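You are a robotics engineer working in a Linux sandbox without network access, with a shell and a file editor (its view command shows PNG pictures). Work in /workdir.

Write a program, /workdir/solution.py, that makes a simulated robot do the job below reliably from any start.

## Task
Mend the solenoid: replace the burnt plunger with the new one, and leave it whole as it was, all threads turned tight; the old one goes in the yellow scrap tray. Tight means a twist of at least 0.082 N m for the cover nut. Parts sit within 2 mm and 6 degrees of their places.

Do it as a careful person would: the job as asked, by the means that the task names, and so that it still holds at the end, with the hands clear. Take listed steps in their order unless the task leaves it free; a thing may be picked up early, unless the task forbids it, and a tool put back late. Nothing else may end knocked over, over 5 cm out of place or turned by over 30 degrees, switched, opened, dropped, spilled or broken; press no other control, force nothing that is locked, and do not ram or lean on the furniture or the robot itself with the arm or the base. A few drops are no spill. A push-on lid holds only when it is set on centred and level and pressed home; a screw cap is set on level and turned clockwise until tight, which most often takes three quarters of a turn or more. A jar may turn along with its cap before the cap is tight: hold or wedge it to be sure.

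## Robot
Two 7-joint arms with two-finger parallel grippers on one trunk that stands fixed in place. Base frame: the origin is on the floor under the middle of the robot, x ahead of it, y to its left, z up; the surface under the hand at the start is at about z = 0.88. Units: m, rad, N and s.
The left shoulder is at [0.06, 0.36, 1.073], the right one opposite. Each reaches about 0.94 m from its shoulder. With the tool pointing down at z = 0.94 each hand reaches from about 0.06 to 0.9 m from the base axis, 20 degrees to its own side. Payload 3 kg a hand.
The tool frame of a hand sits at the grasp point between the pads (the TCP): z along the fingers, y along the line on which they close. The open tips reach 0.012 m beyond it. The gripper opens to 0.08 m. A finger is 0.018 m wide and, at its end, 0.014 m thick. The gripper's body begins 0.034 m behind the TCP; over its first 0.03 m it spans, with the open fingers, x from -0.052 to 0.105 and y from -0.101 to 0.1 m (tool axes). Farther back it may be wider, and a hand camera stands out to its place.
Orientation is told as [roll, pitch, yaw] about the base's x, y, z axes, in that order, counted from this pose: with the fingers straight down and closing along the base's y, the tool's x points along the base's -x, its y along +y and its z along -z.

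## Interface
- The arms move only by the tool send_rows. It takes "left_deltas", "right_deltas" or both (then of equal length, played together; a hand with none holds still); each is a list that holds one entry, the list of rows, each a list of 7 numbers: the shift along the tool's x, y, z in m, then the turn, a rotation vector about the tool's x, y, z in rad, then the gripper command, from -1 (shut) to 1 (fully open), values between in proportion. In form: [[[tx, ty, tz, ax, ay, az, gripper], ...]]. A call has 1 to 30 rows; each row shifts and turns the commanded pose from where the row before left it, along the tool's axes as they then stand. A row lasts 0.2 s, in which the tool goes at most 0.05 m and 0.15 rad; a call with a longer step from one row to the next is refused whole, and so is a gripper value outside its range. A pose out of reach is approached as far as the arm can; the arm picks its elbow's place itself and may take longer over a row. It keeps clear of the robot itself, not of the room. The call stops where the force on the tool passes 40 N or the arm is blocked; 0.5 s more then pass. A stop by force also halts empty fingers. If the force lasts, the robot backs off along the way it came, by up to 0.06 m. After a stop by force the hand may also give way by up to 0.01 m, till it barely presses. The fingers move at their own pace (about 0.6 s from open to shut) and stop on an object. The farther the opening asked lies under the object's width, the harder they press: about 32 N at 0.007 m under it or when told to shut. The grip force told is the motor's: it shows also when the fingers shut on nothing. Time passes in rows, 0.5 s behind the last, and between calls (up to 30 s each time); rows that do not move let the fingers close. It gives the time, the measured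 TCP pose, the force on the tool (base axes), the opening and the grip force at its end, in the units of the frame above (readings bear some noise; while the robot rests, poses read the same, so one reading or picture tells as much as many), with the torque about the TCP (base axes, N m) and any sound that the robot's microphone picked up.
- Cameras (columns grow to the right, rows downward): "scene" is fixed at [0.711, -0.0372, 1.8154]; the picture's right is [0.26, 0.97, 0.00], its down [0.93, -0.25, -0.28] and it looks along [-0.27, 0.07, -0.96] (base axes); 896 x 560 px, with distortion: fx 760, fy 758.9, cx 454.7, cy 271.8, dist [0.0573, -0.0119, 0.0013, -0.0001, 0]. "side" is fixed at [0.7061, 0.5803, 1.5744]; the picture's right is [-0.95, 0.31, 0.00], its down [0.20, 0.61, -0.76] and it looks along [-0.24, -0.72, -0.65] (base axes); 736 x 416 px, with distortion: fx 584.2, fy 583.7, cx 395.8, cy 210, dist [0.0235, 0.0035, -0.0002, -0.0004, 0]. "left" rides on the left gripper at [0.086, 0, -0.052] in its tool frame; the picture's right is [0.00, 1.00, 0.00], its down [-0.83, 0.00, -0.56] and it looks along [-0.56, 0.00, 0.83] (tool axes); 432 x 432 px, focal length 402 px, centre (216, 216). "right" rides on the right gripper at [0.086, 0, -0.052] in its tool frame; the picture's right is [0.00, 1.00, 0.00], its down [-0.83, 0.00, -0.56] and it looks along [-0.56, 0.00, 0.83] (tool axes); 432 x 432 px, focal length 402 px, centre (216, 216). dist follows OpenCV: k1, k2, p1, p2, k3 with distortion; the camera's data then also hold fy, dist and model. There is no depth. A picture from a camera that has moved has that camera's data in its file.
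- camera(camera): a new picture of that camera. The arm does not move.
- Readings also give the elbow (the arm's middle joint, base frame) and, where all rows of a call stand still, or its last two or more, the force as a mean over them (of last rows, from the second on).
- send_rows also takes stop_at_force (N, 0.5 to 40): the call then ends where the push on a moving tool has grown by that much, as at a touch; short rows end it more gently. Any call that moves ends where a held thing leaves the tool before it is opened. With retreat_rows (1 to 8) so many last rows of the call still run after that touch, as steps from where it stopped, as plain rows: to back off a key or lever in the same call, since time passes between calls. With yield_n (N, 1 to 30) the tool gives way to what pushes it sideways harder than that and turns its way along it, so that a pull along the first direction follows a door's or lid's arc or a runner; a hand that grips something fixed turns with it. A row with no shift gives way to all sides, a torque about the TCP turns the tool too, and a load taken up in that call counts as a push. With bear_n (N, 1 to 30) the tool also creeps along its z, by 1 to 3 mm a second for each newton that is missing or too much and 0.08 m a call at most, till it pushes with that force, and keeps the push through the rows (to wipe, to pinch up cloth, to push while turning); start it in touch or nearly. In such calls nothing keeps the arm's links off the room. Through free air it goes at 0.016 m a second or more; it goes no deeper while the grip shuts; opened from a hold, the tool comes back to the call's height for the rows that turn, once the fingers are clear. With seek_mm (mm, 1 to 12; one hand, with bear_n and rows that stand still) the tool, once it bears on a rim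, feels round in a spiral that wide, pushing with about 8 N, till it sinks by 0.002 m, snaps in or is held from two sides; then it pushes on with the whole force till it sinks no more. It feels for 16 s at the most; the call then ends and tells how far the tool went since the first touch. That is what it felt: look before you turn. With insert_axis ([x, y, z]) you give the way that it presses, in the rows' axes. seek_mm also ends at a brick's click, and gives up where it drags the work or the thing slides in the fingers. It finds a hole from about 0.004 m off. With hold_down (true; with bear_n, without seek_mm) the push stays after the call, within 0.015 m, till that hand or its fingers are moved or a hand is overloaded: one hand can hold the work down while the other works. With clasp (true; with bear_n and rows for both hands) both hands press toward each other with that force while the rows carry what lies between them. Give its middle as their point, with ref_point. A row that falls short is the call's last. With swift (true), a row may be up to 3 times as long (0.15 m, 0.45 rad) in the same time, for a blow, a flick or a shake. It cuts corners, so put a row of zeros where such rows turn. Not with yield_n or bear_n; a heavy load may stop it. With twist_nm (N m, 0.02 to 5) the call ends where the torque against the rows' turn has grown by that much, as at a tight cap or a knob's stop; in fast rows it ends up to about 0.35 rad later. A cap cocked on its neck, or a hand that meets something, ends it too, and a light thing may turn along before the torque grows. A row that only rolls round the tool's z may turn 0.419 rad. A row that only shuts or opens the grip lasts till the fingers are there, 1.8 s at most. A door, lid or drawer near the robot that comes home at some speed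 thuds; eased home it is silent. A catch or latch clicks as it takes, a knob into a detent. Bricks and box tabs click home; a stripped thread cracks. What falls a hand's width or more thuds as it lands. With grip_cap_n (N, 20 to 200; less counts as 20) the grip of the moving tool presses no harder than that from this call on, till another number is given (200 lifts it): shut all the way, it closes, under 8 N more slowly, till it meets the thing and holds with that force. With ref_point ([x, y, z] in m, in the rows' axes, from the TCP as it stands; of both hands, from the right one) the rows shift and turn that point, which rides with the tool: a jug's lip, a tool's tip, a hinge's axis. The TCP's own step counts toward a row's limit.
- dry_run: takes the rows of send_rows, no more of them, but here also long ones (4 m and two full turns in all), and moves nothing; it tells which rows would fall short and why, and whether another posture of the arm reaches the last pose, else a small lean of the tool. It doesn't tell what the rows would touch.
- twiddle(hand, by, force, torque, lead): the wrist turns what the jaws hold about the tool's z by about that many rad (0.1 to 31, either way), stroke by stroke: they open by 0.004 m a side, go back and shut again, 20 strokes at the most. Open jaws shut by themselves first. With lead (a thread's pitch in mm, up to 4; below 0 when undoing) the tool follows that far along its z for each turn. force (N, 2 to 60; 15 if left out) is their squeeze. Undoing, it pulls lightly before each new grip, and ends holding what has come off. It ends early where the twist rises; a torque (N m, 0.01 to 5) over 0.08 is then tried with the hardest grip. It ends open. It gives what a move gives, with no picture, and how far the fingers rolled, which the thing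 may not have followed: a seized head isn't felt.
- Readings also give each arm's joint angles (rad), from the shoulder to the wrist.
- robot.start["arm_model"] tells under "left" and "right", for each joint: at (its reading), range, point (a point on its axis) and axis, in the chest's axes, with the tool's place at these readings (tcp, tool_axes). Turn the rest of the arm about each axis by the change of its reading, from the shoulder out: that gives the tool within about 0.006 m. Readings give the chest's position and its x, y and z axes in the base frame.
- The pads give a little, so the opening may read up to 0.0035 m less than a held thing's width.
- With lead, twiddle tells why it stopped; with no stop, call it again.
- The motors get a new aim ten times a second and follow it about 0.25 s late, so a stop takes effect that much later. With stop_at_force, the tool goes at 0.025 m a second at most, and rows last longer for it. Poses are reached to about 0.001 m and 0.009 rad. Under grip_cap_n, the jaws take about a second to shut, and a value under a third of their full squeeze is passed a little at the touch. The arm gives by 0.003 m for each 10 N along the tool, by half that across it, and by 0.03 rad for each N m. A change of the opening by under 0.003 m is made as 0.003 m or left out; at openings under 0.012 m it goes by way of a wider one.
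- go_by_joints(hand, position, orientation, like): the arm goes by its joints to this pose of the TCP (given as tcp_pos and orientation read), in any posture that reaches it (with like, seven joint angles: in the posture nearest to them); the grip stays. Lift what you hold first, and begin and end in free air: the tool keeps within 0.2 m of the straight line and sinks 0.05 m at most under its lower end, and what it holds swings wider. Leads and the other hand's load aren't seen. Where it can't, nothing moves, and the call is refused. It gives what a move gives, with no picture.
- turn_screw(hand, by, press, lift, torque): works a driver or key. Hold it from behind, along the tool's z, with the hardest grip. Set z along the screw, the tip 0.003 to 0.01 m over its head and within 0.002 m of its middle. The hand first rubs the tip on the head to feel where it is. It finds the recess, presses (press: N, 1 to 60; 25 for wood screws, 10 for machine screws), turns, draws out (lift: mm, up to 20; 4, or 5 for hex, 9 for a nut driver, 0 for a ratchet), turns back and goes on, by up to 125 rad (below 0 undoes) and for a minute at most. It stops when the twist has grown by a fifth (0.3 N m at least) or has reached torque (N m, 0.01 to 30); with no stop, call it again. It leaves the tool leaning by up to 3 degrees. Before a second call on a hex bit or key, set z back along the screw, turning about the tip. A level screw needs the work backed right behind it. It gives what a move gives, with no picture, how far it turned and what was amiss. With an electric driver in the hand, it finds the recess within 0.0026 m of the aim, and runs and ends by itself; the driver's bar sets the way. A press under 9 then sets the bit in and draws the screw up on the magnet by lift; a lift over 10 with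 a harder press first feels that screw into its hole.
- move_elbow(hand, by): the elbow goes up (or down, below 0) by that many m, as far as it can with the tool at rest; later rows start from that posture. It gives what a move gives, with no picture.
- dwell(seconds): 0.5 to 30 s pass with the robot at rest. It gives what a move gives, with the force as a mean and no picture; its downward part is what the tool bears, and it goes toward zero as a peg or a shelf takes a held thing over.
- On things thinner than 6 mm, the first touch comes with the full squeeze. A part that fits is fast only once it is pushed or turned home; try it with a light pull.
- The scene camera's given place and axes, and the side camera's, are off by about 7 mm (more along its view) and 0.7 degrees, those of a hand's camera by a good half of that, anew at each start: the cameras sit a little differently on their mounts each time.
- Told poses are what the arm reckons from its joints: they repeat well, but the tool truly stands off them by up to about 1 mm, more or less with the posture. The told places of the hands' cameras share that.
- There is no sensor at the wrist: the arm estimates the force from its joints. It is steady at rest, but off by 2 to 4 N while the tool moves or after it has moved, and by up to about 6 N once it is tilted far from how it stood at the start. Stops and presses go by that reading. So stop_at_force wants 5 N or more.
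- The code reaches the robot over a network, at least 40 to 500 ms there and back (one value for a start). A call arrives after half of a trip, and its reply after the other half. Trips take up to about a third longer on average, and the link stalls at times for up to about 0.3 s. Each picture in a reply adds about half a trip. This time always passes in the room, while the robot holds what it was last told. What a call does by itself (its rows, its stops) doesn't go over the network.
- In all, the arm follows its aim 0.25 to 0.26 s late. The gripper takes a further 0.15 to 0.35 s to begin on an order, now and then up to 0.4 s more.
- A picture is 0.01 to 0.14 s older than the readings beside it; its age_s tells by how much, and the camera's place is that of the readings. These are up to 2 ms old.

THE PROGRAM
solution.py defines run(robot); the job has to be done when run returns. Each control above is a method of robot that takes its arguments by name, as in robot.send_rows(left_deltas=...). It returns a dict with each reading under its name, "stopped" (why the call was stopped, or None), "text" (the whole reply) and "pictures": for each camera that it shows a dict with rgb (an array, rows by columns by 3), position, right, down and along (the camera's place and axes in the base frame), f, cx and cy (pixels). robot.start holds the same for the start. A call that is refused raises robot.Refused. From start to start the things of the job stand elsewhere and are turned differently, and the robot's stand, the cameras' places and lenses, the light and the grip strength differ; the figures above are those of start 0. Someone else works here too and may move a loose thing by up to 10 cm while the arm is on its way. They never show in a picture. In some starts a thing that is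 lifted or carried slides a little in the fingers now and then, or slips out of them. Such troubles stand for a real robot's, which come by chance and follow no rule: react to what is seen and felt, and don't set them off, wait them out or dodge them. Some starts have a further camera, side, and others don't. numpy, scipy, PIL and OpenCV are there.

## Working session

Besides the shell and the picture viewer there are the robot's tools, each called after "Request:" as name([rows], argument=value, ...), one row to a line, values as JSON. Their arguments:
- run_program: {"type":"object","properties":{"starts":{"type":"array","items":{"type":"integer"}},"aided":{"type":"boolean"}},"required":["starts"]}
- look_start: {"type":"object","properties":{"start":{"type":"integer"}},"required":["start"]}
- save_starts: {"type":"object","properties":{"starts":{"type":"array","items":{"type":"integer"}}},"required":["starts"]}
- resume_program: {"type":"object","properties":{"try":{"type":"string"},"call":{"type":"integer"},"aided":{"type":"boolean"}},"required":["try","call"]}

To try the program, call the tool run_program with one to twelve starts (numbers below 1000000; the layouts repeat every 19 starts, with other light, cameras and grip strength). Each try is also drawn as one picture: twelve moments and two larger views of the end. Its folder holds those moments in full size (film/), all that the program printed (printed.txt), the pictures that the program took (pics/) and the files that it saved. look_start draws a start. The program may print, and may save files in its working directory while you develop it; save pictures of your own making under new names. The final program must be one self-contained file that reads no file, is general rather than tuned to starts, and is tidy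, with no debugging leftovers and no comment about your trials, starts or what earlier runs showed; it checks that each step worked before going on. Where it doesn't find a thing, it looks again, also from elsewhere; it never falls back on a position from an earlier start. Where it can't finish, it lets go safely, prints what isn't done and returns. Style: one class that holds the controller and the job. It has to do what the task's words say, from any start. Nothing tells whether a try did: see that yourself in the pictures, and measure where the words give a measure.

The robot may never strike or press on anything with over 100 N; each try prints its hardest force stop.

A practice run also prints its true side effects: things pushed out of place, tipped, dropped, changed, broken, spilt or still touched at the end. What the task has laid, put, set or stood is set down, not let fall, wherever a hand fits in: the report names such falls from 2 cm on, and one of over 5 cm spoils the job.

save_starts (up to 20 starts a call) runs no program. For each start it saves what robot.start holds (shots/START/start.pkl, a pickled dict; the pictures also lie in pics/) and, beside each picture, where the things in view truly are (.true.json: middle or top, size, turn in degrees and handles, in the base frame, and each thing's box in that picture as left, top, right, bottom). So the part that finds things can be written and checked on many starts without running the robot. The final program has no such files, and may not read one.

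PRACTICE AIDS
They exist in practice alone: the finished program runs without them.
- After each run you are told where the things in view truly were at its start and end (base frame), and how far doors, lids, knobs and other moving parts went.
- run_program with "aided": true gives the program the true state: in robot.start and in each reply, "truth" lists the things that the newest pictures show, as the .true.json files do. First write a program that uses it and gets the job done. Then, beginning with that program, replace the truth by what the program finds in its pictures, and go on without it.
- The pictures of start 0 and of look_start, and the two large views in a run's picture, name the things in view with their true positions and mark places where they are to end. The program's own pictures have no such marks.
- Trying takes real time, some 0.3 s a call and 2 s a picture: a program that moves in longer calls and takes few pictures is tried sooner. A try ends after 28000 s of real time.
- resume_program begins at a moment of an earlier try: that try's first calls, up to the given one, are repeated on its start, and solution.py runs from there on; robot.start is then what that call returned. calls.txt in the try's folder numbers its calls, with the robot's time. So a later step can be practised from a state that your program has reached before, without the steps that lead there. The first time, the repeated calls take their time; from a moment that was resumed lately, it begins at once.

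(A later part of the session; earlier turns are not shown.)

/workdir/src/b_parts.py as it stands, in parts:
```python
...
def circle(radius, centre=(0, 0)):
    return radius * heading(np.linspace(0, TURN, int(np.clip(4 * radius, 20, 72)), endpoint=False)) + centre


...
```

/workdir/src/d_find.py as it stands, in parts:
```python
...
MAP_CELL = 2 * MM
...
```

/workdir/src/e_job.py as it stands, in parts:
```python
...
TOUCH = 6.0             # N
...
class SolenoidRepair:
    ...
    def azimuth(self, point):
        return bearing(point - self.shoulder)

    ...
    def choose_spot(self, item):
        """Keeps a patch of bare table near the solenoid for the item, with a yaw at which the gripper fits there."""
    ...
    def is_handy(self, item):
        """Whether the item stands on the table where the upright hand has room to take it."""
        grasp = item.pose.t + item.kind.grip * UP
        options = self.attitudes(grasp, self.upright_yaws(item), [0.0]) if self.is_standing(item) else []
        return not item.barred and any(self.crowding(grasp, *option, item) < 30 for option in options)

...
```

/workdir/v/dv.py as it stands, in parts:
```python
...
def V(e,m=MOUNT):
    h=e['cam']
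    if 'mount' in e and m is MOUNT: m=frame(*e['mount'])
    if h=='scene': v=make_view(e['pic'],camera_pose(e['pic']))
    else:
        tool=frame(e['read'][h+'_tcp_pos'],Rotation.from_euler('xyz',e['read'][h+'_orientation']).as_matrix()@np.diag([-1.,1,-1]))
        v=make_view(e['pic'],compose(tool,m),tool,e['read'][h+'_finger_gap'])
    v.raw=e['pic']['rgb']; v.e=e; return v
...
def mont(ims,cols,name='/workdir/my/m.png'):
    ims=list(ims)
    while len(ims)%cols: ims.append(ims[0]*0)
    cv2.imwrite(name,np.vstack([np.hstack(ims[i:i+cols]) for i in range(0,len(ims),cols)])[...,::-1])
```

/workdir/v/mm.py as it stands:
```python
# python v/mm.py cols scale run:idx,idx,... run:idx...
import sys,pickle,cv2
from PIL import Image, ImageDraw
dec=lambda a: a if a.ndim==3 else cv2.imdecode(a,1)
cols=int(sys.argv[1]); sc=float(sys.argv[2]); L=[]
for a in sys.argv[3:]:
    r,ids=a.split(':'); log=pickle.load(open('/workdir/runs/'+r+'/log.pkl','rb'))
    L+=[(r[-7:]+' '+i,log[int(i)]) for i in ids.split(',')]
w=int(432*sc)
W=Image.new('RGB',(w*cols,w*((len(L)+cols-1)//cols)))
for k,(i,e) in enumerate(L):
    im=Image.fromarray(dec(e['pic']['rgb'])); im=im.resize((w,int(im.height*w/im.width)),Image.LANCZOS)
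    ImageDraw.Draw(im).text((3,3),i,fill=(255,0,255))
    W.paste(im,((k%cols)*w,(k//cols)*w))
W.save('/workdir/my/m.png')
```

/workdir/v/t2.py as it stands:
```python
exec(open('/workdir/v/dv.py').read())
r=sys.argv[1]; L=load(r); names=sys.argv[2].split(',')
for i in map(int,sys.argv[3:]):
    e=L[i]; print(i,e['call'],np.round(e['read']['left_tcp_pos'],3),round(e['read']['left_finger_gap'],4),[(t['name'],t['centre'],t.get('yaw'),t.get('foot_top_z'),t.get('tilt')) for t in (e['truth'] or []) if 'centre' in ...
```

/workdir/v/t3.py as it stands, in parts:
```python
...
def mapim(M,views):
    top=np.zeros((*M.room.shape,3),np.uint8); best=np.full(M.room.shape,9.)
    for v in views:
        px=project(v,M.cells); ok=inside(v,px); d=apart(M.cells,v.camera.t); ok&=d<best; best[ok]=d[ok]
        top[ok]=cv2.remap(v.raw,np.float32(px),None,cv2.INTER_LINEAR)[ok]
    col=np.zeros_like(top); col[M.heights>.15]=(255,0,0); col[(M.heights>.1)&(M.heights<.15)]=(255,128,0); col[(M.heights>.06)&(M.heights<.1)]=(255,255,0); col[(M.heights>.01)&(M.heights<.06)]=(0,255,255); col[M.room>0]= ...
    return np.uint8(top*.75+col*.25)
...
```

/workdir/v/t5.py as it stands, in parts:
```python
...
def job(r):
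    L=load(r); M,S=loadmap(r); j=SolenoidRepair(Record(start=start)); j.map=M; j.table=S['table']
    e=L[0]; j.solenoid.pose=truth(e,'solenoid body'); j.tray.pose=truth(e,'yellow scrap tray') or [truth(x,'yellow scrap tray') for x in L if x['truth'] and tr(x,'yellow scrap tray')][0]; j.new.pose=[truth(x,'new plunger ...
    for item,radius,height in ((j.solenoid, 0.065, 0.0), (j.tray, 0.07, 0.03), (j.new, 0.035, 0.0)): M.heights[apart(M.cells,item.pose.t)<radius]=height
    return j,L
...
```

```bash
cd /workdir && cat dev/hooks.py | head -80; ls runs/027_start123 | head; sed -n 176,187p runs/027_start123/calls.txt | cut -c1-260
```

```text
import pickle, traceback
np.set_printoptions(precision=2, suppress=True, linewidth=200)
class Spy:
    def __init__(s, robot): s.r = robot; s.start = robot.start; s.Refused = robot.Refused; s.log = []; s.last = robot.start; s.owner = None; s.n = 0; s.tag = ''; s.out = open('trace.txt', 'w')
    def __getattr__(s, name):
        def call(**kw):
            o = getattr(s.r, name)(**kw); s.n += 1
            if 'left_tcp_pos' in o: s.last = o
            for l in o['text'].split('\n'):
                if 'ound' in l and 'round' not in l: s.say('SOUND', l[:120])
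            if o.get('stopped') and 'as much as' not in o['stopped'] and name != 'twiddle': s.say('STOP', o['stopped'][:130])
            if o.get('stopped') and 'as much as' in o['stopped'] and kw.get('stop_at_force') and o['left_tcp_pos'][2] > 0.985: s.say('TOUCH', o['left_tcp_pos'], o['left_contact_force'])
            if name == 'camera':
                c = kw['camera']; pic = dict(o['pictures'][c]); pic['rgb'] = cv2.imencode('.png', pic['rgb'])[1]
                s.log.append(dict(tag=s.tag, cam=c, pic=pic, truth=o.get('truth'), call=s.n, mount=(s.owner.mount.t, s.owner.mount.R), read={k: v for k, v in s.last.items() if k not in ('pictures', 'text', 'truth', 'arm_model')}))
            return o
        return call
    def say(s, *a): print('%4.0f c%d p%d' % (s.last['time'], s.n, len(s.log) - 1), *[round(x, 4) if isinstance(x, float) else x for x in a], file=s.out, flush=True)
class Dev(SolenoidRepair):
    def trace(s, *a):
        if a[0] == 'STEP': s.robot.tag = a[1]
        s.robot.say(*[float(x) if isinstance(x, np.floating) else x for x in a])
def run(robot):
    spy = Spy(robot); job = spy.owner = Dev(spy)
    try: job.mend()
    finally:
        m = job.map
        pickle.dump(spy.log, open('log.pkl', 'wb'))
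        pickle.dump(dict(map=m and dict(corner=m.corner, room=np.float16(m.room), heights=np.float16(m.heights)), table=job.table, spots=[(i.kind.name, i.spot.t, i.spot.yaw) for i in (job.cover, job.shield, job.new, *job.nuts) if i.spot]), open('state.pkl', 'wb'))
calls.txt
film
film.png
log.pkl
pics
printed.txt
solution.py
state.pkl
trace.txt
176 489.1 s send_rows
177 490.7 s send_rows
178 491.9 s send_rows
179 493.1 s send_rows
180 496.7 s send_rows
181 501.8 s send_rows
182 502.9 s send_rows
183 505.7 s send_rows
184 507.9 s send_rows
185 513.7 s send_rows
186 516.5 s send_rows
187 517.5 s send_rows
```

```bash
cd /workdir && grep -n -B14 -A8 "met something" runs/027_start122/trace.txt | cut -c1-260 | head -90; echo; grep -n -B8 -A8 "not where it was" runs/027_start146/trace.txt | cut -c1-220
```

```text
91- 706 c322 p77 held cover by far view [ 0.24  0.   17.92] close [ 0.32  0.07 17.99] 1.0 0.0432
92- 712 c326 p78 see solenoid 0.9497 [ 0.26 -0.48 -0.02]
93- 714 c329 p79 see solenoid 1.0 [-0.14  0.09 -0.11]
94- 714 c329 p79 hold [-0.15  0.35] -0.0417 0.8875 0.0432
95- 714 c329 p79 studs [ 0.06 -0.21  0.  ] 0.2785 20
96- 720 c333 p79 PECK cover 0 [ 0.42 -0.07] z 77.0
97- 724 c336 p80 see solenoid 0.6605 [ 0.48 -0.57  0.31]
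98- 724 c336 p80 home cover [ 0.02 -0.05  0.  ] 0.9496
99- 724 c336 p80 STEP screw on cover nut 1
100- 724 c336 p80 ANYHOW cover nut -1.8839 -0.3 crowding 26 cost 6.0758 {'slant': np.float64(-0.30000000000000004), 'skew': np.float64(0.0), 'stands': np.True_, 'lean': np.float64(-0.30000000000000004)}
101- 755 c346 p80 set down cover nut [-0.09 -0.12 -0.2 ] True -0.3
102- 762 c352 p81 see nut 0.896 [-0.18  0.22  0.  ]
103- 764 c355 p82 see nut 0.9236 [ 0.53 -0.35  0.  ]
104- 769 c357 p83 see nut 0.8722 [-0.55  0.31  0.  ]
105: 771 c359 p83 SETBACK the hand met something on its way to the cover nut
106- 774 c360 p83 ANYHOW cover nut 0.3692 -0.15 crowding 0 cost 0.3738 {'slant': np.float64(-0.1499999999999999), 'skew': np.float64(0.0), 'stands': np.True_, 'lean': np.float64(-0.1499999999999999)}
107- 799 c369 p83 set down cover nut [ 0.09 -0.34  0.1 ] True -0.143
108- 805 c375 p84 see nut 0.8904 [0.67 0.52 0.  ]
109- 805 c375 p84 ANYHOW cover nut 0.3686 -0.15 crowding 0 cost 0.3737 {'slant': np.float64(-0.1499999999999999), 'skew': np.float64(0.0), 'stands': np.True_, 'lean': np.float64(-0.1499999999999999)}
110- 830 c385 p84 set down cover nut [0.24 0.05 0.  ] True -0.152
111- 837 c391 p85 see nut 0.9159 [-0.35  0.44  0.  ]
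112- 839 c394 p86 see nut 0.9296 [ 0.4  -0.02  0.  ]
113- 844 c396 p87 see nut 0.8725 [-0.61  0.18  0.  ]
114: 846 c398 p87 SETBACK the hand met something on its way to the cover nut
115- 849 c399 p87 ANYHOW cover nut -0.1549 -0.3 crowding 0 cost 0.631 {'slant': np.float64(-0.30000000000000004), 'skew': np.float64(0.0), 'stands': np.True_, 'lean': np.float64(-0.30000000000000004)}
116- 873 c408 p87 set down cover nut [ 0.19 -0.21 -0.  ] True -0.302
117- 880 c414 p88 see nut 0.9067 [0.62 0.13 0.  ]
118- 882 c417 p89 see nut 0.9309 [-0.4 -0.2  0. ]
119- 887 c419 p90 see nut 0.8656 [-0.02  0.4   0.  ]
120: 889 c421 p90 SETBACK the hand met something on its way to the cover nut
121- 892 c422 p90 ANYHOW cover nut -0.1546 -0.3 crowding 0 cost 0.6309 {'slant': np.float64(-0.30000000000000004), 'skew': np.float64(0.0), 'stands': np.True_, 'lean': np.float64(-0.30000000000000004)}
122- 916 c431 p90 set down cover nut [ 0.14 -0.1   0.19] True -0.309
123- 922 c437 p91 see nut 0.9104 [0.02 0.2  0.  ]
124- 925 c440 p92 see nut 0.9346 [ 0.79 -0.24  0.  ]
125- 929 c442 p93 see nut 0.8697 [-0.56  0.29  0.  ]
126: 932 c444 p93 SETBACK the hand met something on its way to the cover nut
127- 935 c445 p93 ANYHOW cover nut -0.1545 -0.3 crowding 0 cost 0.6309 {'slant': np.float64(-0.30000000000000004), 'skew': np.float64(0.0), 'stands': np.True_, 'lean': np.float64(-0.30000000000000004)}
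128- 948 c451 p93 STOP stopped in row 7 (left hand): the held thing left the tool; the commanded pose is now the measured one
129- 948 c451 p93 SETBACK the cover nut slipped out of the fingers
130- 950 c453 p93 SEARCH cover nut
131- 960 c461 p96 examine [0.74 0.29 0.88] [737.9  287.55 885.41] 0.0882 0.512 True
132- 965 c463 p97 see nut 0.9257 [ 0.53 -0.34  0.  ]
133- 970 c465 p98 see nut 0.4093 None
134- 970 c465 p98 SETBACK the cover nut is no longer under the hand

145-1130 c472 p109 hold [-0.01 -0.  ] 0.0 0.5553 0.0115
146-1130 c472 p109 studs [ 0.02  0.46 -0.  ] 0.0 5
147-1135 c476 p109 PECK cover nut 0 [-0.35  0.29] z 86.0
148-1161 c481 p110 see solenoid 0.5931 [ 0.13 -0.34 -0.33]
149-1165 c485 p110 pull 0.0 0.0115
150-1187 c490 p111 see solenoid 0.5733 [-0.34 -0.37  0.33]
151-1208 c494 p112 see solenoid 0.5793 [-1.07 -0.24 -0.3 ]
152-1230 c498 p113 see solenoid None None
153:1230 c498 p113 SETBACK the solenoid is not where it was
154-1233 c501 p114 see solenoid 0.6878 [-0.78 -2.9   0.08]
155-1237 c504 p115 see solenoid 0.6754 [-0.03  0.03  0.48]
156-1254 c510 p116 see solenoid 0.5839 [-0.72 -0.45 -0.86]
157-1263 c513 p116 twist 0.12 -30.4 ['fingers rolled: 1.047', 'strokes: 1']
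158-1263 c514 p117 see solenoid 0.669 [-0.05 -0.13  0.62]
159-1273 c517 p117 twist 0.12 -30.0 ['fingers rolled: 1.047', 'strokes: 1']
160-1273 c518 p118 see solenoid 0.6828 [ 0.15 -0.08 -0.23]
161-1289 c521 p118 twist 0.12 14.0 ['fingers rolled: 0.035', 'strokes: 2', 'stopped: the twist at the wrist rose to the torque asked for']
```

```bash
cd /workdir && grep -h "TOUCH\|STOP" runs/027_start*/trace.txt runs/026_start*/trace.txt | cut -c1-200 | head -40; grep -c "TOUCH" runs/027_start*/trace.txt
```

```text
 221 c93 p27 STOP stopped in row 10 (left hand): the held thing left the tool; the commanded pose is now the measured one
 580 c229 p52 STOP stopped in row 6 (left hand): the held thing left the tool; the commanded pose is now the measured one
 198 c92 p27 STOP stopped in row 11 (left hand): the held thing left the tool; the commanded pose is now the measured one
 948 c451 p93 STOP stopped in row 7 (left hand): the held thing left the tool; the commanded pose is now the measured one
1135 c456 p105 TOUCH [0.757, 0.1317, 0.9886] [0.6, 0.6, 0.5]
1136 c457 p105 TOUCH [0.7574, 0.1317, 0.9886] [0.4, 0.8, 1.0]
1142 c462 p105 TOUCH [0.7577, 0.1318, 0.9887] [-0.4, 0.1, -0.8]
1143 c463 p105 TOUCH [0.7578, 0.1318, 0.9886] [-0.8, 1.1, -1.7]
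1222 c498 p116 TOUCH [0.668, 0.1061, 0.9883] [-2.0, 1.9, -1.3]
 609 c231 p53 STOP stopped in row 6 (left hand): the held thing left the tool; the commanded pose is now the measured one
1107 c481 p114 TOUCH [0.7038, 0.0336, 0.9896] [-0.8, 0.2, 1.5]
1112 c486 p114 TOUCH [0.7032, 0.0327, 0.9895] [0.6, -0.2, 1.9]
1117 c491 p114 TOUCH [0.7032, 0.0338, 0.9894] [-0.1, -0.6, 1.7]
1118 c492 p114 TOUCH [0.7031, 0.0338, 0.9894] [-0.3, -0.2, 1.3]
1123 c497 p114 TOUCH [0.7037, 0.0329, 0.9895] [0.4, 0.2, 1.2]
1129 c504 p115 TOUCH [0.7025, 0.0345, 0.9895] [-1.6, -0.5, 1.2]
1134 c509 p115 TOUCH [0.7032, 0.0338, 0.9895] [-0.8, -0.5, 0.0]
1139 c514 p115 TOUCH [0.704, 0.035, 0.9887] [-1.6, 1.0, 1.4]
1140 c515 p115 TOUCH [0.7034, 0.0354, 0.9878] [-1.6, 1.4, -0.6]
1145 c520 p115 TOUCH [0.7039, 0.0349, 0.9887] [-1.8, 0.3, 1.5]
1147 c521 p115 TOUCH [0.7037, 0.0351, 0.9884] [-1.8, 0.3, 1.2]
1153 c528 p116 TOUCH [0.7038, 0.0317, 0.9895] [-0.7, -0.7, 0.8]
1154 c529 p116 TOUCH [0.7042, 0.0322, 0.9895] [-0.4, -0.9, 1.4]
 982 c389 p93 STOP stopped in row 13 (left hand): the held thing left the tool; the commanded pose is now the measured one
1281 c581 p137 TOUCH [0.6517, 0.1074, 0.9882] [0.9, -0.5, 1.8]
 746 c355 p88 TOUCH [0.4319, 0.1581, 0.9891] [-1.6, 0.7, 1.7]
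 750 c360 p88 TOUCH [0.4319, 0.1571, 0.989] [-0.5, 0.2, 2.3]
 755 c365 p88 TOUCH [0.4314, 0.1585, 0.9886] [-1.8, 0.7, 3.0]
 757 c366 p88 TOUCH [0.4314, 0.1586, 0.9883] [-1.8, 0.4, 2.2]
 761 c371 p88 TOUCH [0.4327, 0.1572, 0.9887] [-1.2, -0.1, 2.5]
 767 c378 p89 TOUCH [0.4308, 0.1591, 0.9876] [0.0, 1.3, 2.2]
runs/027_start118/trace.txt:0
runs/027_start119/trace.txt:0
runs/027_start120/trace.txt:0
runs/027_start121/trace.txt:0
runs/027_start122/trace.txt:0
runs/027_start123/trace.txt:0
runs/027_start124/trace.txt:4
runs/027_start127/trace.txt:1
runs/027_start136/trace.txt:0
runs/027_start140/trace.txt:13
runs/027_start141/trace.txt:0
runs/027_start146/trace.txt:0
```

```bash
cd /workdir && python v/mm.py 3 1.0 027_start122:82,83,86,87,89,90 ; sed -n 355,362p runs/027_start122/calls.txt; sed -n 134,160p runs/027_start122/trace.txt | cut -c1-200; python v/t2.py 027_start122 "nut" 83 87 90 93 2>&1 | head -30
```

```text
355 763.9 s camera
356 768.6 s send_rows
357 768.8 s camera
358 770.0 s send_rows
359 771.1 s send_rows
360 773.9 s send_rows
361 775.8 s send_rows
362 781.8 s send_rows
 970 c465 p98 SETBACK the cover nut is no longer under the hand
 973 c468 p99 see nut 0.5282 None
 973 c468 p99 SEARCH cover nut
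 983 c476 p102 examine [0.74 0.29 0.88] [719.43 269.61 885.21] 1.789 0.1427 False
 987 c478 p103 changes [[0.61 0.3 ] [0.72 0.2 ]]
 998 c485 p106 examine [0.72 0.2  0.88] [714.34 207.24 885.16] 0.0368 0.523 True
 998 c485 p106 SETBACK the cover nut has been moved
1001 c486 p106 ANYHOW cover nut -1.8648 -0.3 crowding 52 cost 8.1841 {'slant': np.float64(-0.30000000000000004), 'skew': np.float64(0.0), 'stands': np.True_, 'lean': np.float64(-0.30000000000000004)}
1030 c495 p106 set down cover nut [-0.3   0.44  0.1 ] True -0.297
1036 c501 p107 see nut 0.8876 [-0.28  1.04  0.  ]
1039 c504 p108 see nut 0.923 [ 0.12 -0.26  0.  ]
1043 c506 p109 see nut 0.8681 [-0.45  0.02  0.  ]
1048 c510 p110 held cover nut by far view [-0.2   0.   15.24] close [-1.    0.59 15.24] 0.6688 0.0115
1053 c514 p111 see solenoid 0.8083 [-0.8   0.68  0.33]
1055 c517 p112 see solenoid 0.7721 [ 0.44  0.47 -0.01]
1055 c517 p112 hold [-0.2  0. ] -0.0 0.4823 0.0115
1055 c517 p112 studs [ 0.07 -0.    0.  ] 0.0 26
1061 c521 p112 PECK cover nut 0 [-0.24  0.21] z 85.3
1085 c526 p113 see solenoid 0.8 [0.41 0.82 0.28]
1089 c530 p113 pull 0.0 0.0115
1112 c535 p114 see solenoid 0.8393 [ 0.    1.72 -0.35]
1132 c539 p115 see solenoid 0.8469 [ 0.09  1.28 -0.39]
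1153 c543 p116 see solenoid 0.87 [ 0.12  0.96 -0.12]
1168 c547 p117 see solenoid 0.8866 [-0.2   1.55 -0.01]
1177 c550 p117 twist 0.12 -30.9 ['fingers rolled: 1.047', 'strokes: 1']
1177 c551 p118 see solenoid 0.9022 [-0.25 -0.67 -0.96]
1186 c554 p118 twist 0.12 -29.5 ['fingers rolled: 1.047', 'strokes: 1']
83 357 [0.74 0.29 0.94] 0.0232 [('cover nut', [0.741, 0.286, 0.885], -109.0, [0.88, 0.891], 0), ('cover nut', [0.681, 0.31, 0.885], 85.0, [0.88, 0.891], 0), ('cover nut', [0.608, 0.31, 0.885], 145.0, [0.88, 0.891], 0), ('shaft nut', [0.865, 0.28, 1.026], -70.0, [1.021, 1.03], 0)]
87 396 [0.74 0.29 0.94] 0.0235 [('cover nut', [0.74, 0.286, 0.885], -155.0, [0.88, 0.891], 0), ('cover nut', [0.681, 0.31, 0.885], 85.0, [0.88, 0.891], 0), ('cover nut', [0.608, 0.31, 0.885], 145.0, [0.88, 0.891], 0), ('shaft nut', [0.865, 0.28, 1.026], -70.0, [1.021, 1.03], 0)]
90 419 [0.74 0.29 0.94] 0.0235 [('cover nut', [0.741, 0.286, 0.885], -154.0, [0.88, 0.891], 0), ('cover nut', [0.681, 0.31, 0.885], 85.0, [0.88, 0.891], 0), ('cover nut', [0.608, 0.31, 0.885], 145.0, [0.88, 0.891], 0), ('shaft nut', [0.865, 0.28, 1.026], -70.0, [1.021, 1.03], 0)]
93 442 [0.74 0.29 0.94] 0.0235 [('cover nut', [0.741, 0.286, 0.885], -155.0, [0.88, 0.891], 0), ('cover nut', [0.681, 0.31, 0.885], 85.0, [0.88, 0.891], 0), ('cover nut', [0.608, 0.31, 0.885], 145.0, [0.88, 0.891], 0), ('shaft nut', [0.865, 0.28, 1.026], -70.0, [1.021, 1.03], 0)]
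```

View /workdir/my/m.png

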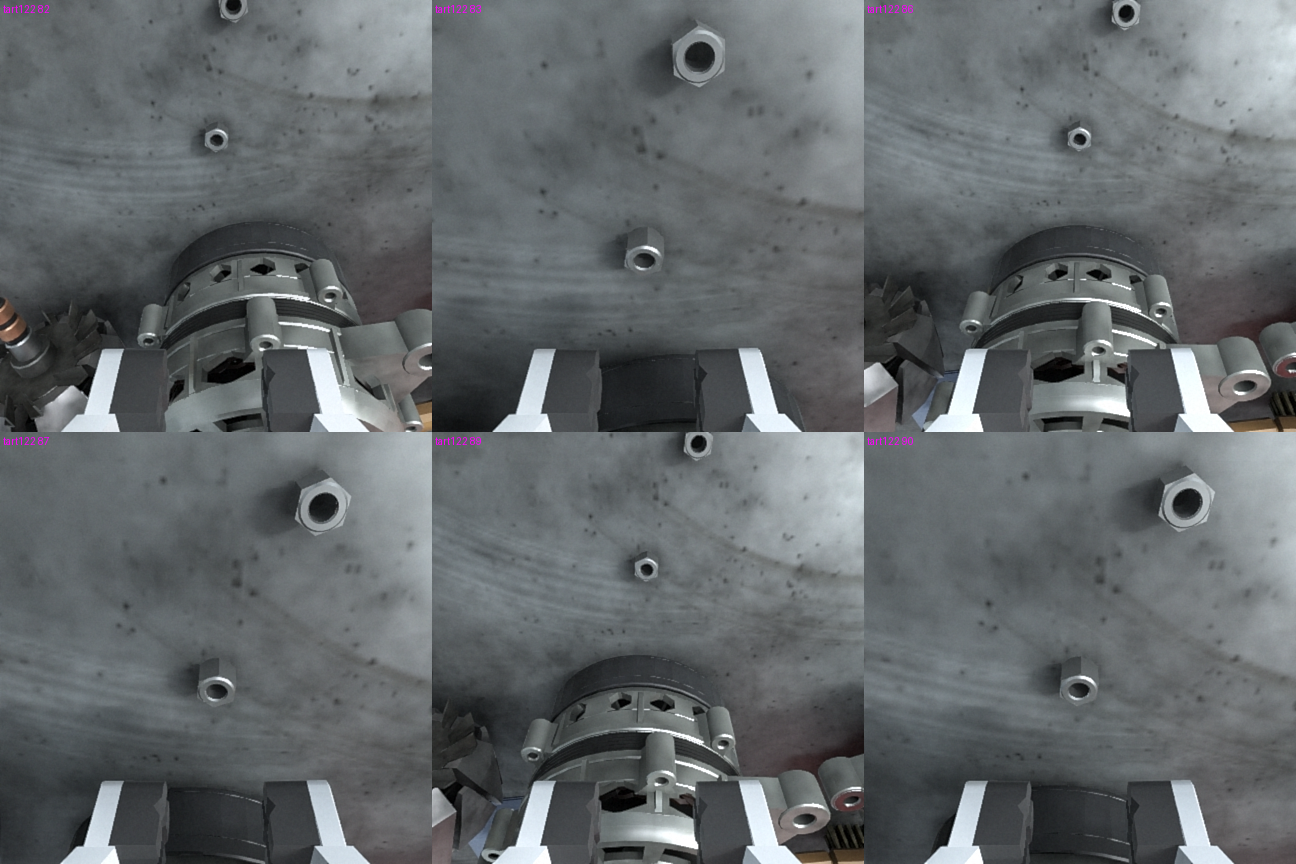

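```bash
cd /workdir && grep -n "set down\|SEARCH\|examine" runs/027_start122/trace.txt | head -14 | cut -c1-200; cp solution.py my/solution_027.py; cat > solution.py <<'E'
def run(robot):
    s = robot.start
    print({k: s[k] for k in ('left_tcp_pos', 'left_orientation', 'left_contact_force', 'left_ft_torque', 'stopped')})
    for c in ('scene', 'left'):
        robot.camera(camera=c)
    try: robot.camera(camera='side')
    except Exception as e: print(e)
    o = robot.send_rows(left_deltas=[[[0, 0, 0.002, 0, 0, 0, -1]] * 4], stop_at_force=10)
    print(o['text'])
E
```

```text
17: 200 c94 p27 SEARCH cover nut
18: 208 c102 p30 examine [0.72 0.23 0.88] [714.05 220.45 885.66] 0.0147 0.5297 True
29: 353 c144 p38 set down cover nut [ 0.1  -0.59 -0.4 ] True 0.0
41: 501 c190 p47 set down cover nut [ 0.05 -0.45 -0.13] True 0.0
47: 531 c207 p50 set down cover [ 0.67 -0.04 -0.03] True 0.0
53: 559 c224 p53 set down arc shield [-0.09 -0.08 -0.42] True 0.0
65: 619 c261 p61 set down new plunger [ 0.54 -0.21 -0.02] True 0.199
101: 755 c346 p80 set down cover nut [-0.09 -0.12 -0.2 ] True -0.3
107: 799 c369 p83 set down cover nut [ 0.09 -0.34  0.1 ] True -0.143
110: 830 c385 p84 set down cover nut [0.24 0.05 0.  ] True -0.152
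116: 873 c408 p87 set down cover nut [ 0.19 -0.21 -0.  ] True -0.302
122: 916 c431 p90 set down cover nut [ 0.14 -0.1   0.19] True -0.309
130: 950 c453 p93 SEARCH cover nut
131: 960 c461 p96 examine [0.74 0.29 0.88] [737.9  287.55 885.41] 0.0882 0.512 True
```

Request:
resume_program(try="027_start124", call=138, aided=true)

```text
start 124: the program ran to its end; ended at 368 s after 4 calls; force stops 0; side effects: alternator c is still touched; sol nut is still touched; picture: runs/028_start124/film.png
truly, at the start (base frame, m): solenoid body middle [0.725, 0.15, 0.927], turned -121.0 degrees; new plunger middle [0.598, 0.119, 0.911], turned 129.0 degrees; cover seal middle [0.726, 0.15, 0.954], turned -121.0 degrees; solenoid cover middle [0.727, 0.149, 0.966], turned -121.0 degrees; cover nut middle [0.753, 0.133, 0.965], turned -121.0 degrees; cover nut middle [0.721, 0.192, 0.965], turned -121.0 degrees; cover nut middle [0.687, 0.134, 0.965], turned -121.0 degrees; yellow scrap tray top [0.699, -0.152, 0.884], turned -102.0 degrees; wooden plunger block middle [0.61, 0.015, 0.891], turned -77.0 degrees; shaft nut middle [0.915, 0.33, 1.026], turned -70.0 degrees; ribbed pulley middle [0.915, 0.33, 1.017], turned -70.0 degrees; fitted regulator middle [0.891, 0.55, 1.022], turned -90.0 degrees; regulator screw middle [0.901, 0.526, 1.009], turned -90.0 degrees; yellow scrap tray middle [0.699, -0.152, 0.894], turned -102.0 degrees; pulley-up alternator middle [0.915, 0.33, 0.956], turned -70.0 degrees
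truly, at the end (base frame, m): solenoid body middle [0.723, 0.152, 0.927], turned -119.0 degrees; new plunger middle [0.598, 0.119, 0.911], turned 129.0 degrees; cover seal middle [0.724, 0.151, 0.954], turned -119.0 degrees; solenoid cover middle [0.725, 0.151, 0.966], turned -119.0 degrees; cover nut middle [0.752, 0.136, 0.965], turned -119.0 degrees; cover nut middle [0.792, 0.342, 0.928], turned -30.0 degrees; yellow scrap tray top [0.699, -0.152, 0.884], turned -102.0 degrees; pulley-up alternator middle [0.915, 0.33, 0.956], turned -70.0 degrees; ribbed pulley middle [0.915, 0.33, 1.017], turned -70.0 degrees; shaft nut middle [0.915, 0.33, 1.026], turned -70.0 degrees; bright rotor middle [0.913, 0.19, 0.929], turned -90.0 degrees; rusty rotor middle [0.913, 0.07, 0.929], turned -90.0 degrees; upper right drawer middle [0.691, 0.102, 0.736], slid to 0.0 (shut 0.0, open 0.32); blue shop rag middle [1.099, 0.223, 0.881], its own corners [[0.993, 0.256, 0.881], [0.995, 0.255, 0.883], [1.191, 0.279, 0.883], [1.191, 0.282, 0.881]], 55% lying open; wooden plunger block middle [0.61, 0.015, 0.891], turned -77.0 degrees; lower right drawer middle [0.691, 0.102, 0.592], slid to 0.0 (shut 0.0, open 0.32)
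truly, parts that move: upper right drawer slides from 0 (shut) to 320 (open) mm: 0 at the start, 0 to 0 on the way, 0 at the end; upper middle drawer slides from 0 (shut) to 320 (open) mm: 0 at the start, 0 to 0 on the way, 0 at the end; lower right drawer slides from 0 (shut) to 320 (open) mm: 0 at the start, 0 to 0 on the way, 0 at the end
{'left_tcp_pos': [0.7907, 0.3414, 0.9377], 'left_orientation': [0.0, -0.005, -0.024], 'left_contact_force': [-0.6, 2.2, 1.3], 'left_ft_torque': [0.01, 0.01, 0.1], 'stopped': "stopped in row 2 (left hand): the force on the tool changed by as much as was asked; the commanded pose now lies on the row's line, as far along as the tool got"}
time: 368.1
left_tcp_pos: [0.7916, 0.3419, 0.9367]
left_orientation: [0.005, -0.023, -0.025]
left_contact_force: [-1.2, 1.8, 9.0]
left_ft_torque: [0.08, -0.36, 0.16]
left_finger_gap: 0.0113
left_grip_force: 25.1
left_joint angles: [-0.113, 0.705, 0.185, 1.398, -0.145, 1.03, 0.075]
left_elbow: [0.3272, 0.375, 1.2609]
right_tcp_pos: [0.4495, -0.3999, 1.3998]
right_orientation: [0.0, 0.0, 0.0]
right_contact_force: [0.3, -1.3, -2.0]
right_ft_torque: [0.2, 0.1, -0.09]
right_finger_gap: 0.08
right_grip_force: 0.1
right_joint angles: [0.267, -0.361, -0.255, 1.566, -0.094, 1.923, -0.005]
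right_elbow: [0.0301, -0.39, 1.397]
left joints allow a turn about the tool's z of: [4.014, -2.269]
chest position: [-0.0002, -0.0, 1.073]
chest axes: [[1.0, 0.0, 0.0003], [0.0, 1.0, 0.0001], [-0.0003, -0.0001, 1.0]]
```

```bash
cd /workdir && cp my/solution_027.py solution.py; grep -n "def map_table" -A48 src/d_find.py; cat v/t5.py | head -40
```

```text
363:def map_table(views, table, centre, half=0.5):
364-    """For each cell, the bare room round it and the height above which some view looks through to bare table."""
365-    marks = np.arange(-half, half, MAP_CELL)
366-    cells = at_height(np.dstack(np.meshgrid(marks, marks, indexing='ij')) + centre[:2], table)
367-    corner = cells[0, 0, :2]
368-    bare, shown = bare_table(views, cells)
369-    # What lies between the robot and the table's near edge is open air.
370-    sector = np.int32((np.arctan2(cells[..., 1], cells[..., 0]) + np.pi) / 0.02)
371-    distance, edge = apart(cells, np.zeros(2)), np.full(sector.max() + 1, np.inf)
372-    np.minimum.at(edge, sector[bare], distance[bare])
373-    air = (distance < edge[sector] + 0.01) & np.isfinite(edge[sector])
374-    heights = np.full(bare.shape, 0.2, np.float32)
375-    for level in (0.115, 0.09, 0.045):
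376-        for view, mask in zip(views, shown):
377-            eye = view.camera.t
378-            behind = eye + (cells - eye) * (eye[2] - table) / (eye[2] - table - level)
379-            heights[map_value(mask, corner, behind) > 0.5] = level
380-    heights[bare | air] = 0.0
381-    room = cv2.distanceTransform(np.pad(np.uint8(bare), 1), cv2.DIST_L2, 5)[1:-1, 1:-1] * MAP_CELL
382-    return Record(cells=cells, corner=corner, room=room, heights=cv2.medianBlur(heights, 5))
import sys,time,pickle; sys.path.insert(0,'/workdir'); sys.path.insert(0,'/workdir/v')
exec(open('/workdir/v/t3.py').read().split("if __name__")[0])
exec(open('/workdir/src/e_job.py').read())
start=pickle.load(open('/workdir/shots/0/start.pkl','rb'))
SolenoidRepair.trace=lambda s,*a: print('   ',*a)
def job(r):
    L=load(r); M,S=loadmap(r); j=SolenoidRepair(Record(start=start)); j.map=M; j.table=S['table']
    e=L[0]; j.solenoid.pose=truth(e,'solenoid body'); j.tray.pose=truth(e,'yellow scrap tray') or [truth(x,'yellow scrap tray') for x in L if x['truth'] and tr(x,'yellow scrap tray')][0]; j.new.pose=[truth(x,'new plunger') for x in L if x['truth'] and tr(x,'new plunger')][0]
    for item,radius,height in ((j.solenoid, 0.065, 0.0), (j.tray, 0.07, 0.03), (j.new, 0.035, 0.0)): M.heights[apart(M.cells,item.pose.t)<radius]=height
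    return j,L
if __name__=='__main__':
    ims=[]
    for r in sys.argv[2:]:
        j,L=job(r); M=j.map; t=time.time()
        try:
            for item in (j.cover,j.shield,*j.nuts): j.choose_spot(item)
        except Failure as f: print(f)
        print(r,round(time.time()-t,1),j.is_handy(j.new))
        im=mapim(M,[V(e) for e in L if e['tag']=='find the parts' and e['cam']=='left' and e['read']['left_finger_gap']>.07]).copy()
        for it in (j.cover,j.shield,*j.nuts):
            if it.spot: p=((it.spot.t[:2]-M.corner)/MAP_CELL)[::-1]; cv2.circle(im,tuple(np.int32(p)),int(it.kind.radius/MAP_CELL),(255,0,255),1)
        ims.append(im[60:400,40:480].copy())
    mont(ims,int(sys.argv[1]))
```

View /workdir/runs/028_start124/film.png

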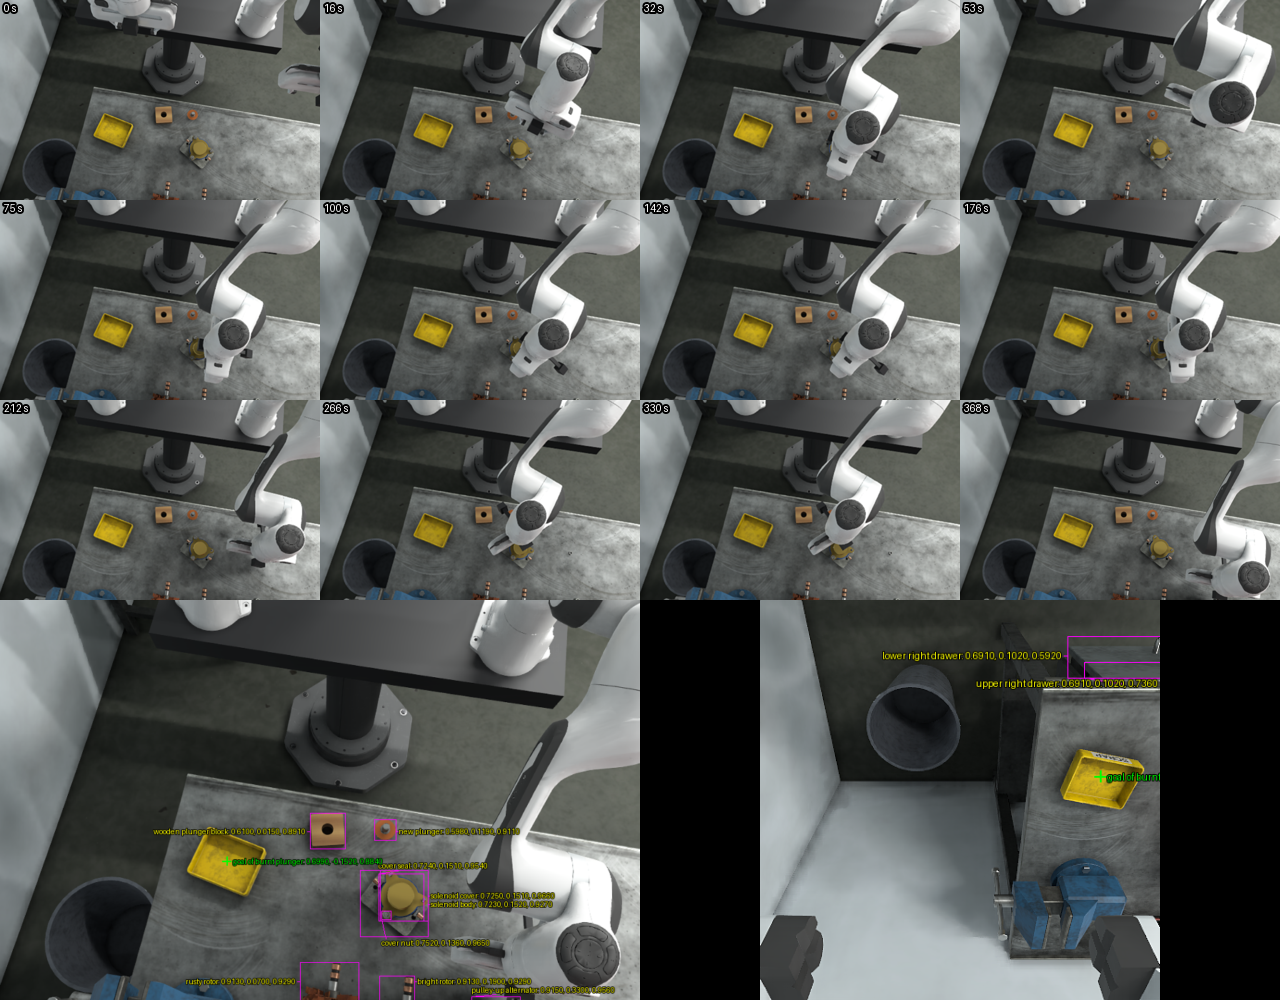

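```bash
cd /workdir && grep -n "MAP_CELL =" src/*.py; grep -n "def mapim" -A14 v/t3.py; cat > v/t6.py <<'E'
exec(open('/workdir/v/t5.py').read().split("if __name__=='__main__':\n    ims")[0])
ims=[]
for r in sys.argv[2:]:
    j,L=job(r); M=j.map; t=time.time()
    try:
        for item in (j.cover,j.shield,*j.nuts): j.choose_spot(item)
    except Failure as f: print(f)
    print(r,round(time.time()-t,1),j.is_handy(j.new),[(np.round(i.spot.t[:2],3).tolist(), round(i.spot.yaw-j.azimuth(i.spot.t),1)) for i in (j.cover,j.shield,*j.nuts) if i.spot])
    im=mapim(M,[V(e) for e in L if e['tag']=='find the parts' and e['cam']=='left' and e['read']['left_finger_gap']>.07]).copy()
    P=lambda t: tuple(np.int32(((np.array(t[:2])-M.corner)/MAP_CELL)[::-1]))
    for it in (j.cover,j.shield,*j.nuts):
        if it.spot: cv2.circle(im,P(it.spot.t),int(it.kind.radius/MAP_CELL),(255,0,255),1)
    seen=set()
    for e in L:
        for x in e['truth'] or []:
            if 'alternator' in x['name'] and x['name'] not in seen:
                seen.add(x['name']); print('  ',{k:v for k,v in x.items() if k!='box'})
                cv2.circle(im,P(x.get('middle') or x.get('top')),int(.07/MAP_CELL),(0,255,0),1)
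    ims.append(im[60:440,40:480].copy())
mont(ims,int(sys.argv[1]))
E
python v/t6.py 2 027_start122 027_start123 027_start124 027_start141 | cut -c1-330
```

```text
src/d_find.py:334:MAP_CELL = 2 * MM
2:def mapim(M,views):
3-    top=np.zeros((*M.room.shape,3),np.uint8); best=np.full(M.room.shape,9.)
4-    for v in views:
5-        px=project(v,M.cells); ok=inside(v,px); d=apart(M.cells,v.camera.t); ok&=d<best; best[ok]=d[ok]
6-        top[ok]=cv2.remap(v.raw,np.float32(px),None,cv2.INTER_LINEAR)[ok]
7-    col=np.zeros_like(top); col[M.heights>.15]=(255,0,0); col[(M.heights>.1)&(M.heights<.15)]=(255,128,0); col[(M.heights>.06)&(M.heights<.1)]=(255,255,0); col[(M.heights>.01)&(M.heights<.06)]=(0,255,255); col[M.room>0]=(0,255,0)
8-    return np.uint8(top*.75+col*.25)
9-def loadmap(r):
10-    S=pickle.load(open(f'/workdir/runs/{r}/state.pkl','rb')); m=S['map']
11-    marks=np.arange(500)*MAP_CELL
12-    cells=at_height(np.dstack(np.meshgrid(marks,marks,indexing='ij'))+m['corner'],S['table'])
13-    return Record(cells=cells,corner=m['corner'],room=np.float32(m['room']),heights=np.float32(m['heights'])),S
14-if __name__=='__main__':
15-    ims=[]
16-    for r in sys.argv[2:]:
027_start122 0.5 False [([0.645, 0.239], np.float64(-1.0)), ([0.561, 0.179], np.float64(0.0)), ([0.729, 0.275], np.float64(0.5)), ([0.681, 0.311], np.float64(0.0)), ([0.609, 0.311], np.float64(0.0))]
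   {'name': 'pulley-up alternator', 'centre': [0.865, 0.28, 0.956], 'size': [0.2, 0.135, 0.152], 'yaw': -70.0, 'tilt': 0, 'foot_top_z': [0.88, 1.032]}Traceback (most recent call last):
  File "/workdir/v/t6.py", line 18, in <module>
    cv2.circle(im,P(x.get('middle') or x.get('top')),int(.07/MAP_CELL),(0,255,0),1)
                  ~^^^^^^^^^^^^^^^^^^^^^^^^^^^^^^^^^
  File "/workdir/v/t6.py", line 10, in <lambda>
    P=lambda t: tuple(np.int32(((np.array(t[:2])-M.corner)/MAP_CELL)[::-1]))
                                          ~^^^^
TypeError: 'NoneType' object is not subscriptable
```

View /workdir/my/m.png

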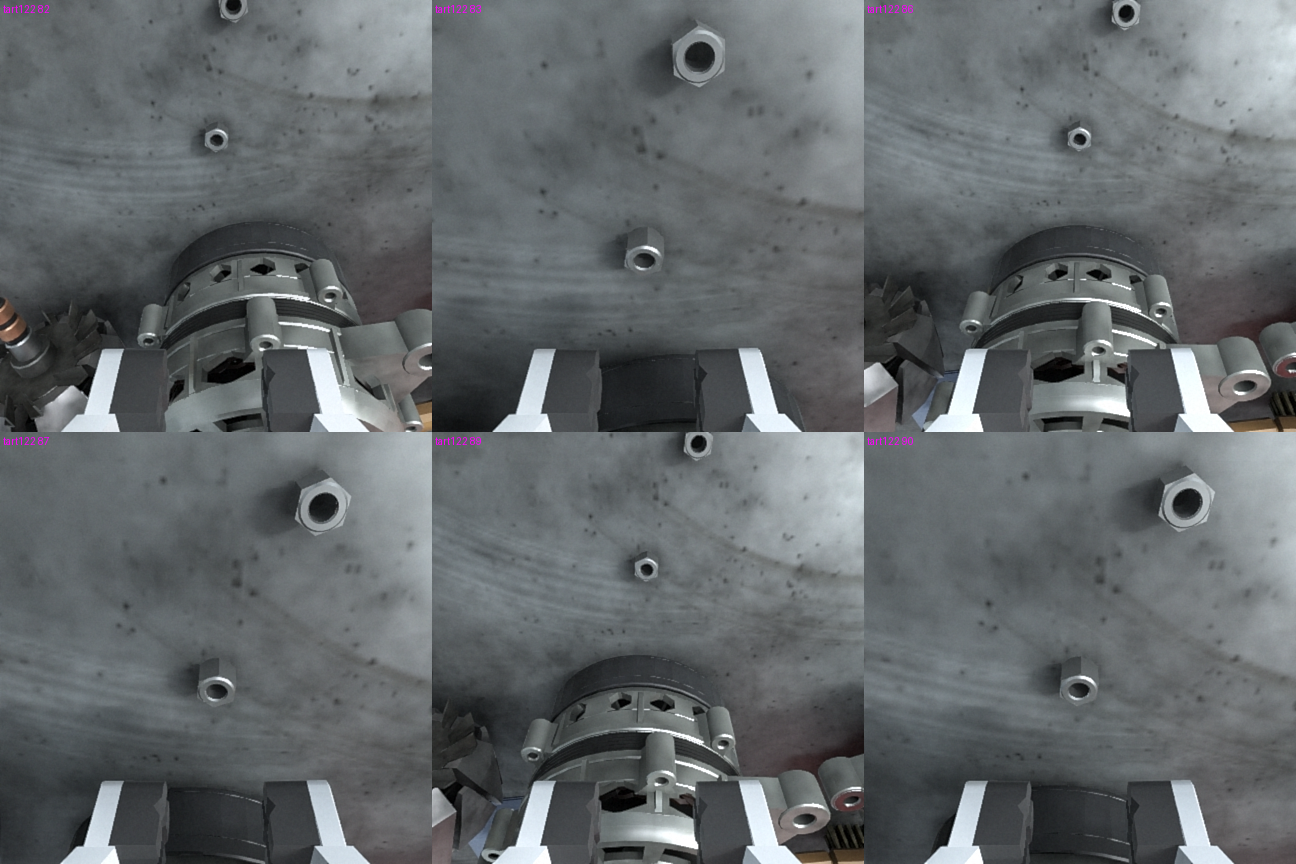

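```bash
cd /workdir && sed -i "s/P(x.get('middle') or x.get('top'))/P(x['centre'])/" v/t6.py && python v/t6.py 2 027_start122 027_start123 027_start124 027_start141 | cut -c1-330 | sed 's/np.float64//g'
```

```text
027_start122 0.5 False [([0.645, 0.239], (-1.0)), ([0.561, 0.179], (0.0)), ([0.729, 0.275], (0.5)), ([0.681, 0.311], (0.0)), ([0.609, 0.311], (0.0))]
   {'name': 'pulley-up alternator', 'centre': [0.865, 0.28, 0.956], 'size': [0.2, 0.135, 0.152], 'yaw': -70.0, 'tilt': 0, 'foot_top_z': [0.88, 1.032]}
   {'name': 'clean alternator', 'centre': [0.87, 0.5, 0.956], 'size': [0.204, 0.136, 0.152], 'yaw': -90.0, 'tilt': 0, 'foot_top_z': [0.88, 1.032]}
027_start123 0.4 True [([0.556, 0.291], (-1.0)), ([0.64, 0.291], (-1.5)), ([0.484, 0.231], (-0.5)), ([0.616, 0.351], (0.0)), ([0.688, 0.339], (0.0))]
   {'name': 'pulley-up alternator', 'centre': [0.815, 0.33, 0.956], 'size': [0.2, 0.135, 0.152], 'yaw': -70.0, 'tilt': 0, 'foot_top_z': [0.88, 1.032]}
   {'name': 'clean alternator', 'centre': [0.82, 0.55, 0.956], 'size': [0.204, 0.136, 0.152], 'yaw': -90.0, 'tilt': 0, 'foot_top_z': [0.88, 1.032]}
027_start124 0.2 True [([0.657, 0.258], (-1.0)), ([0.741, 0.294], (-1.5)), ([0.693, 0.342], (0.0)), ([0.789, 0.342], (0.0)), ([0.633, 0.342], (0.0))]
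   {'name': 'pulley-up alternator', 'centre': [0.915, 0.33, 0.956], 'size': [0.2, 0.135, 0.152], 'yaw': -70.0, 'tilt': 0, 'foot_top_z': [0.88, 1.032]}
   {'name': 'clean alternator', 'centre': [0.92, 0.55, 0.956], 'size': [0.204, 0.136, 0.152], 'yaw': -90.0, 'tilt': 0, 'foot_top_z': [0.88, 1.032]}
027_start141 0.3 False [([0.606, 0.227], (-0.5)), ([0.69, 0.251], (-1.5)), ([0.642, 0.299], (0.0)), ([0.546, 0.167], (0.0)), ([0.738, 0.299], (0.0))]
   {'name': 'pulley-up alternator', 'centre': [0.865, 0.28, 0.956], 'size': [0.2, 0.135, 0.152], 'yaw': -70.0, 'tilt': 0, 'foot_top_z': [0.88, 1.032]}
   {'name': 'clean alternator', 'centre': [0.87, 0.5, 0.956], 'size': [0.204, 0.136, 0.152], 'yaw': -90.0, 'tilt': 0, 'foot_top_z': [0.88, 1.032]}
```

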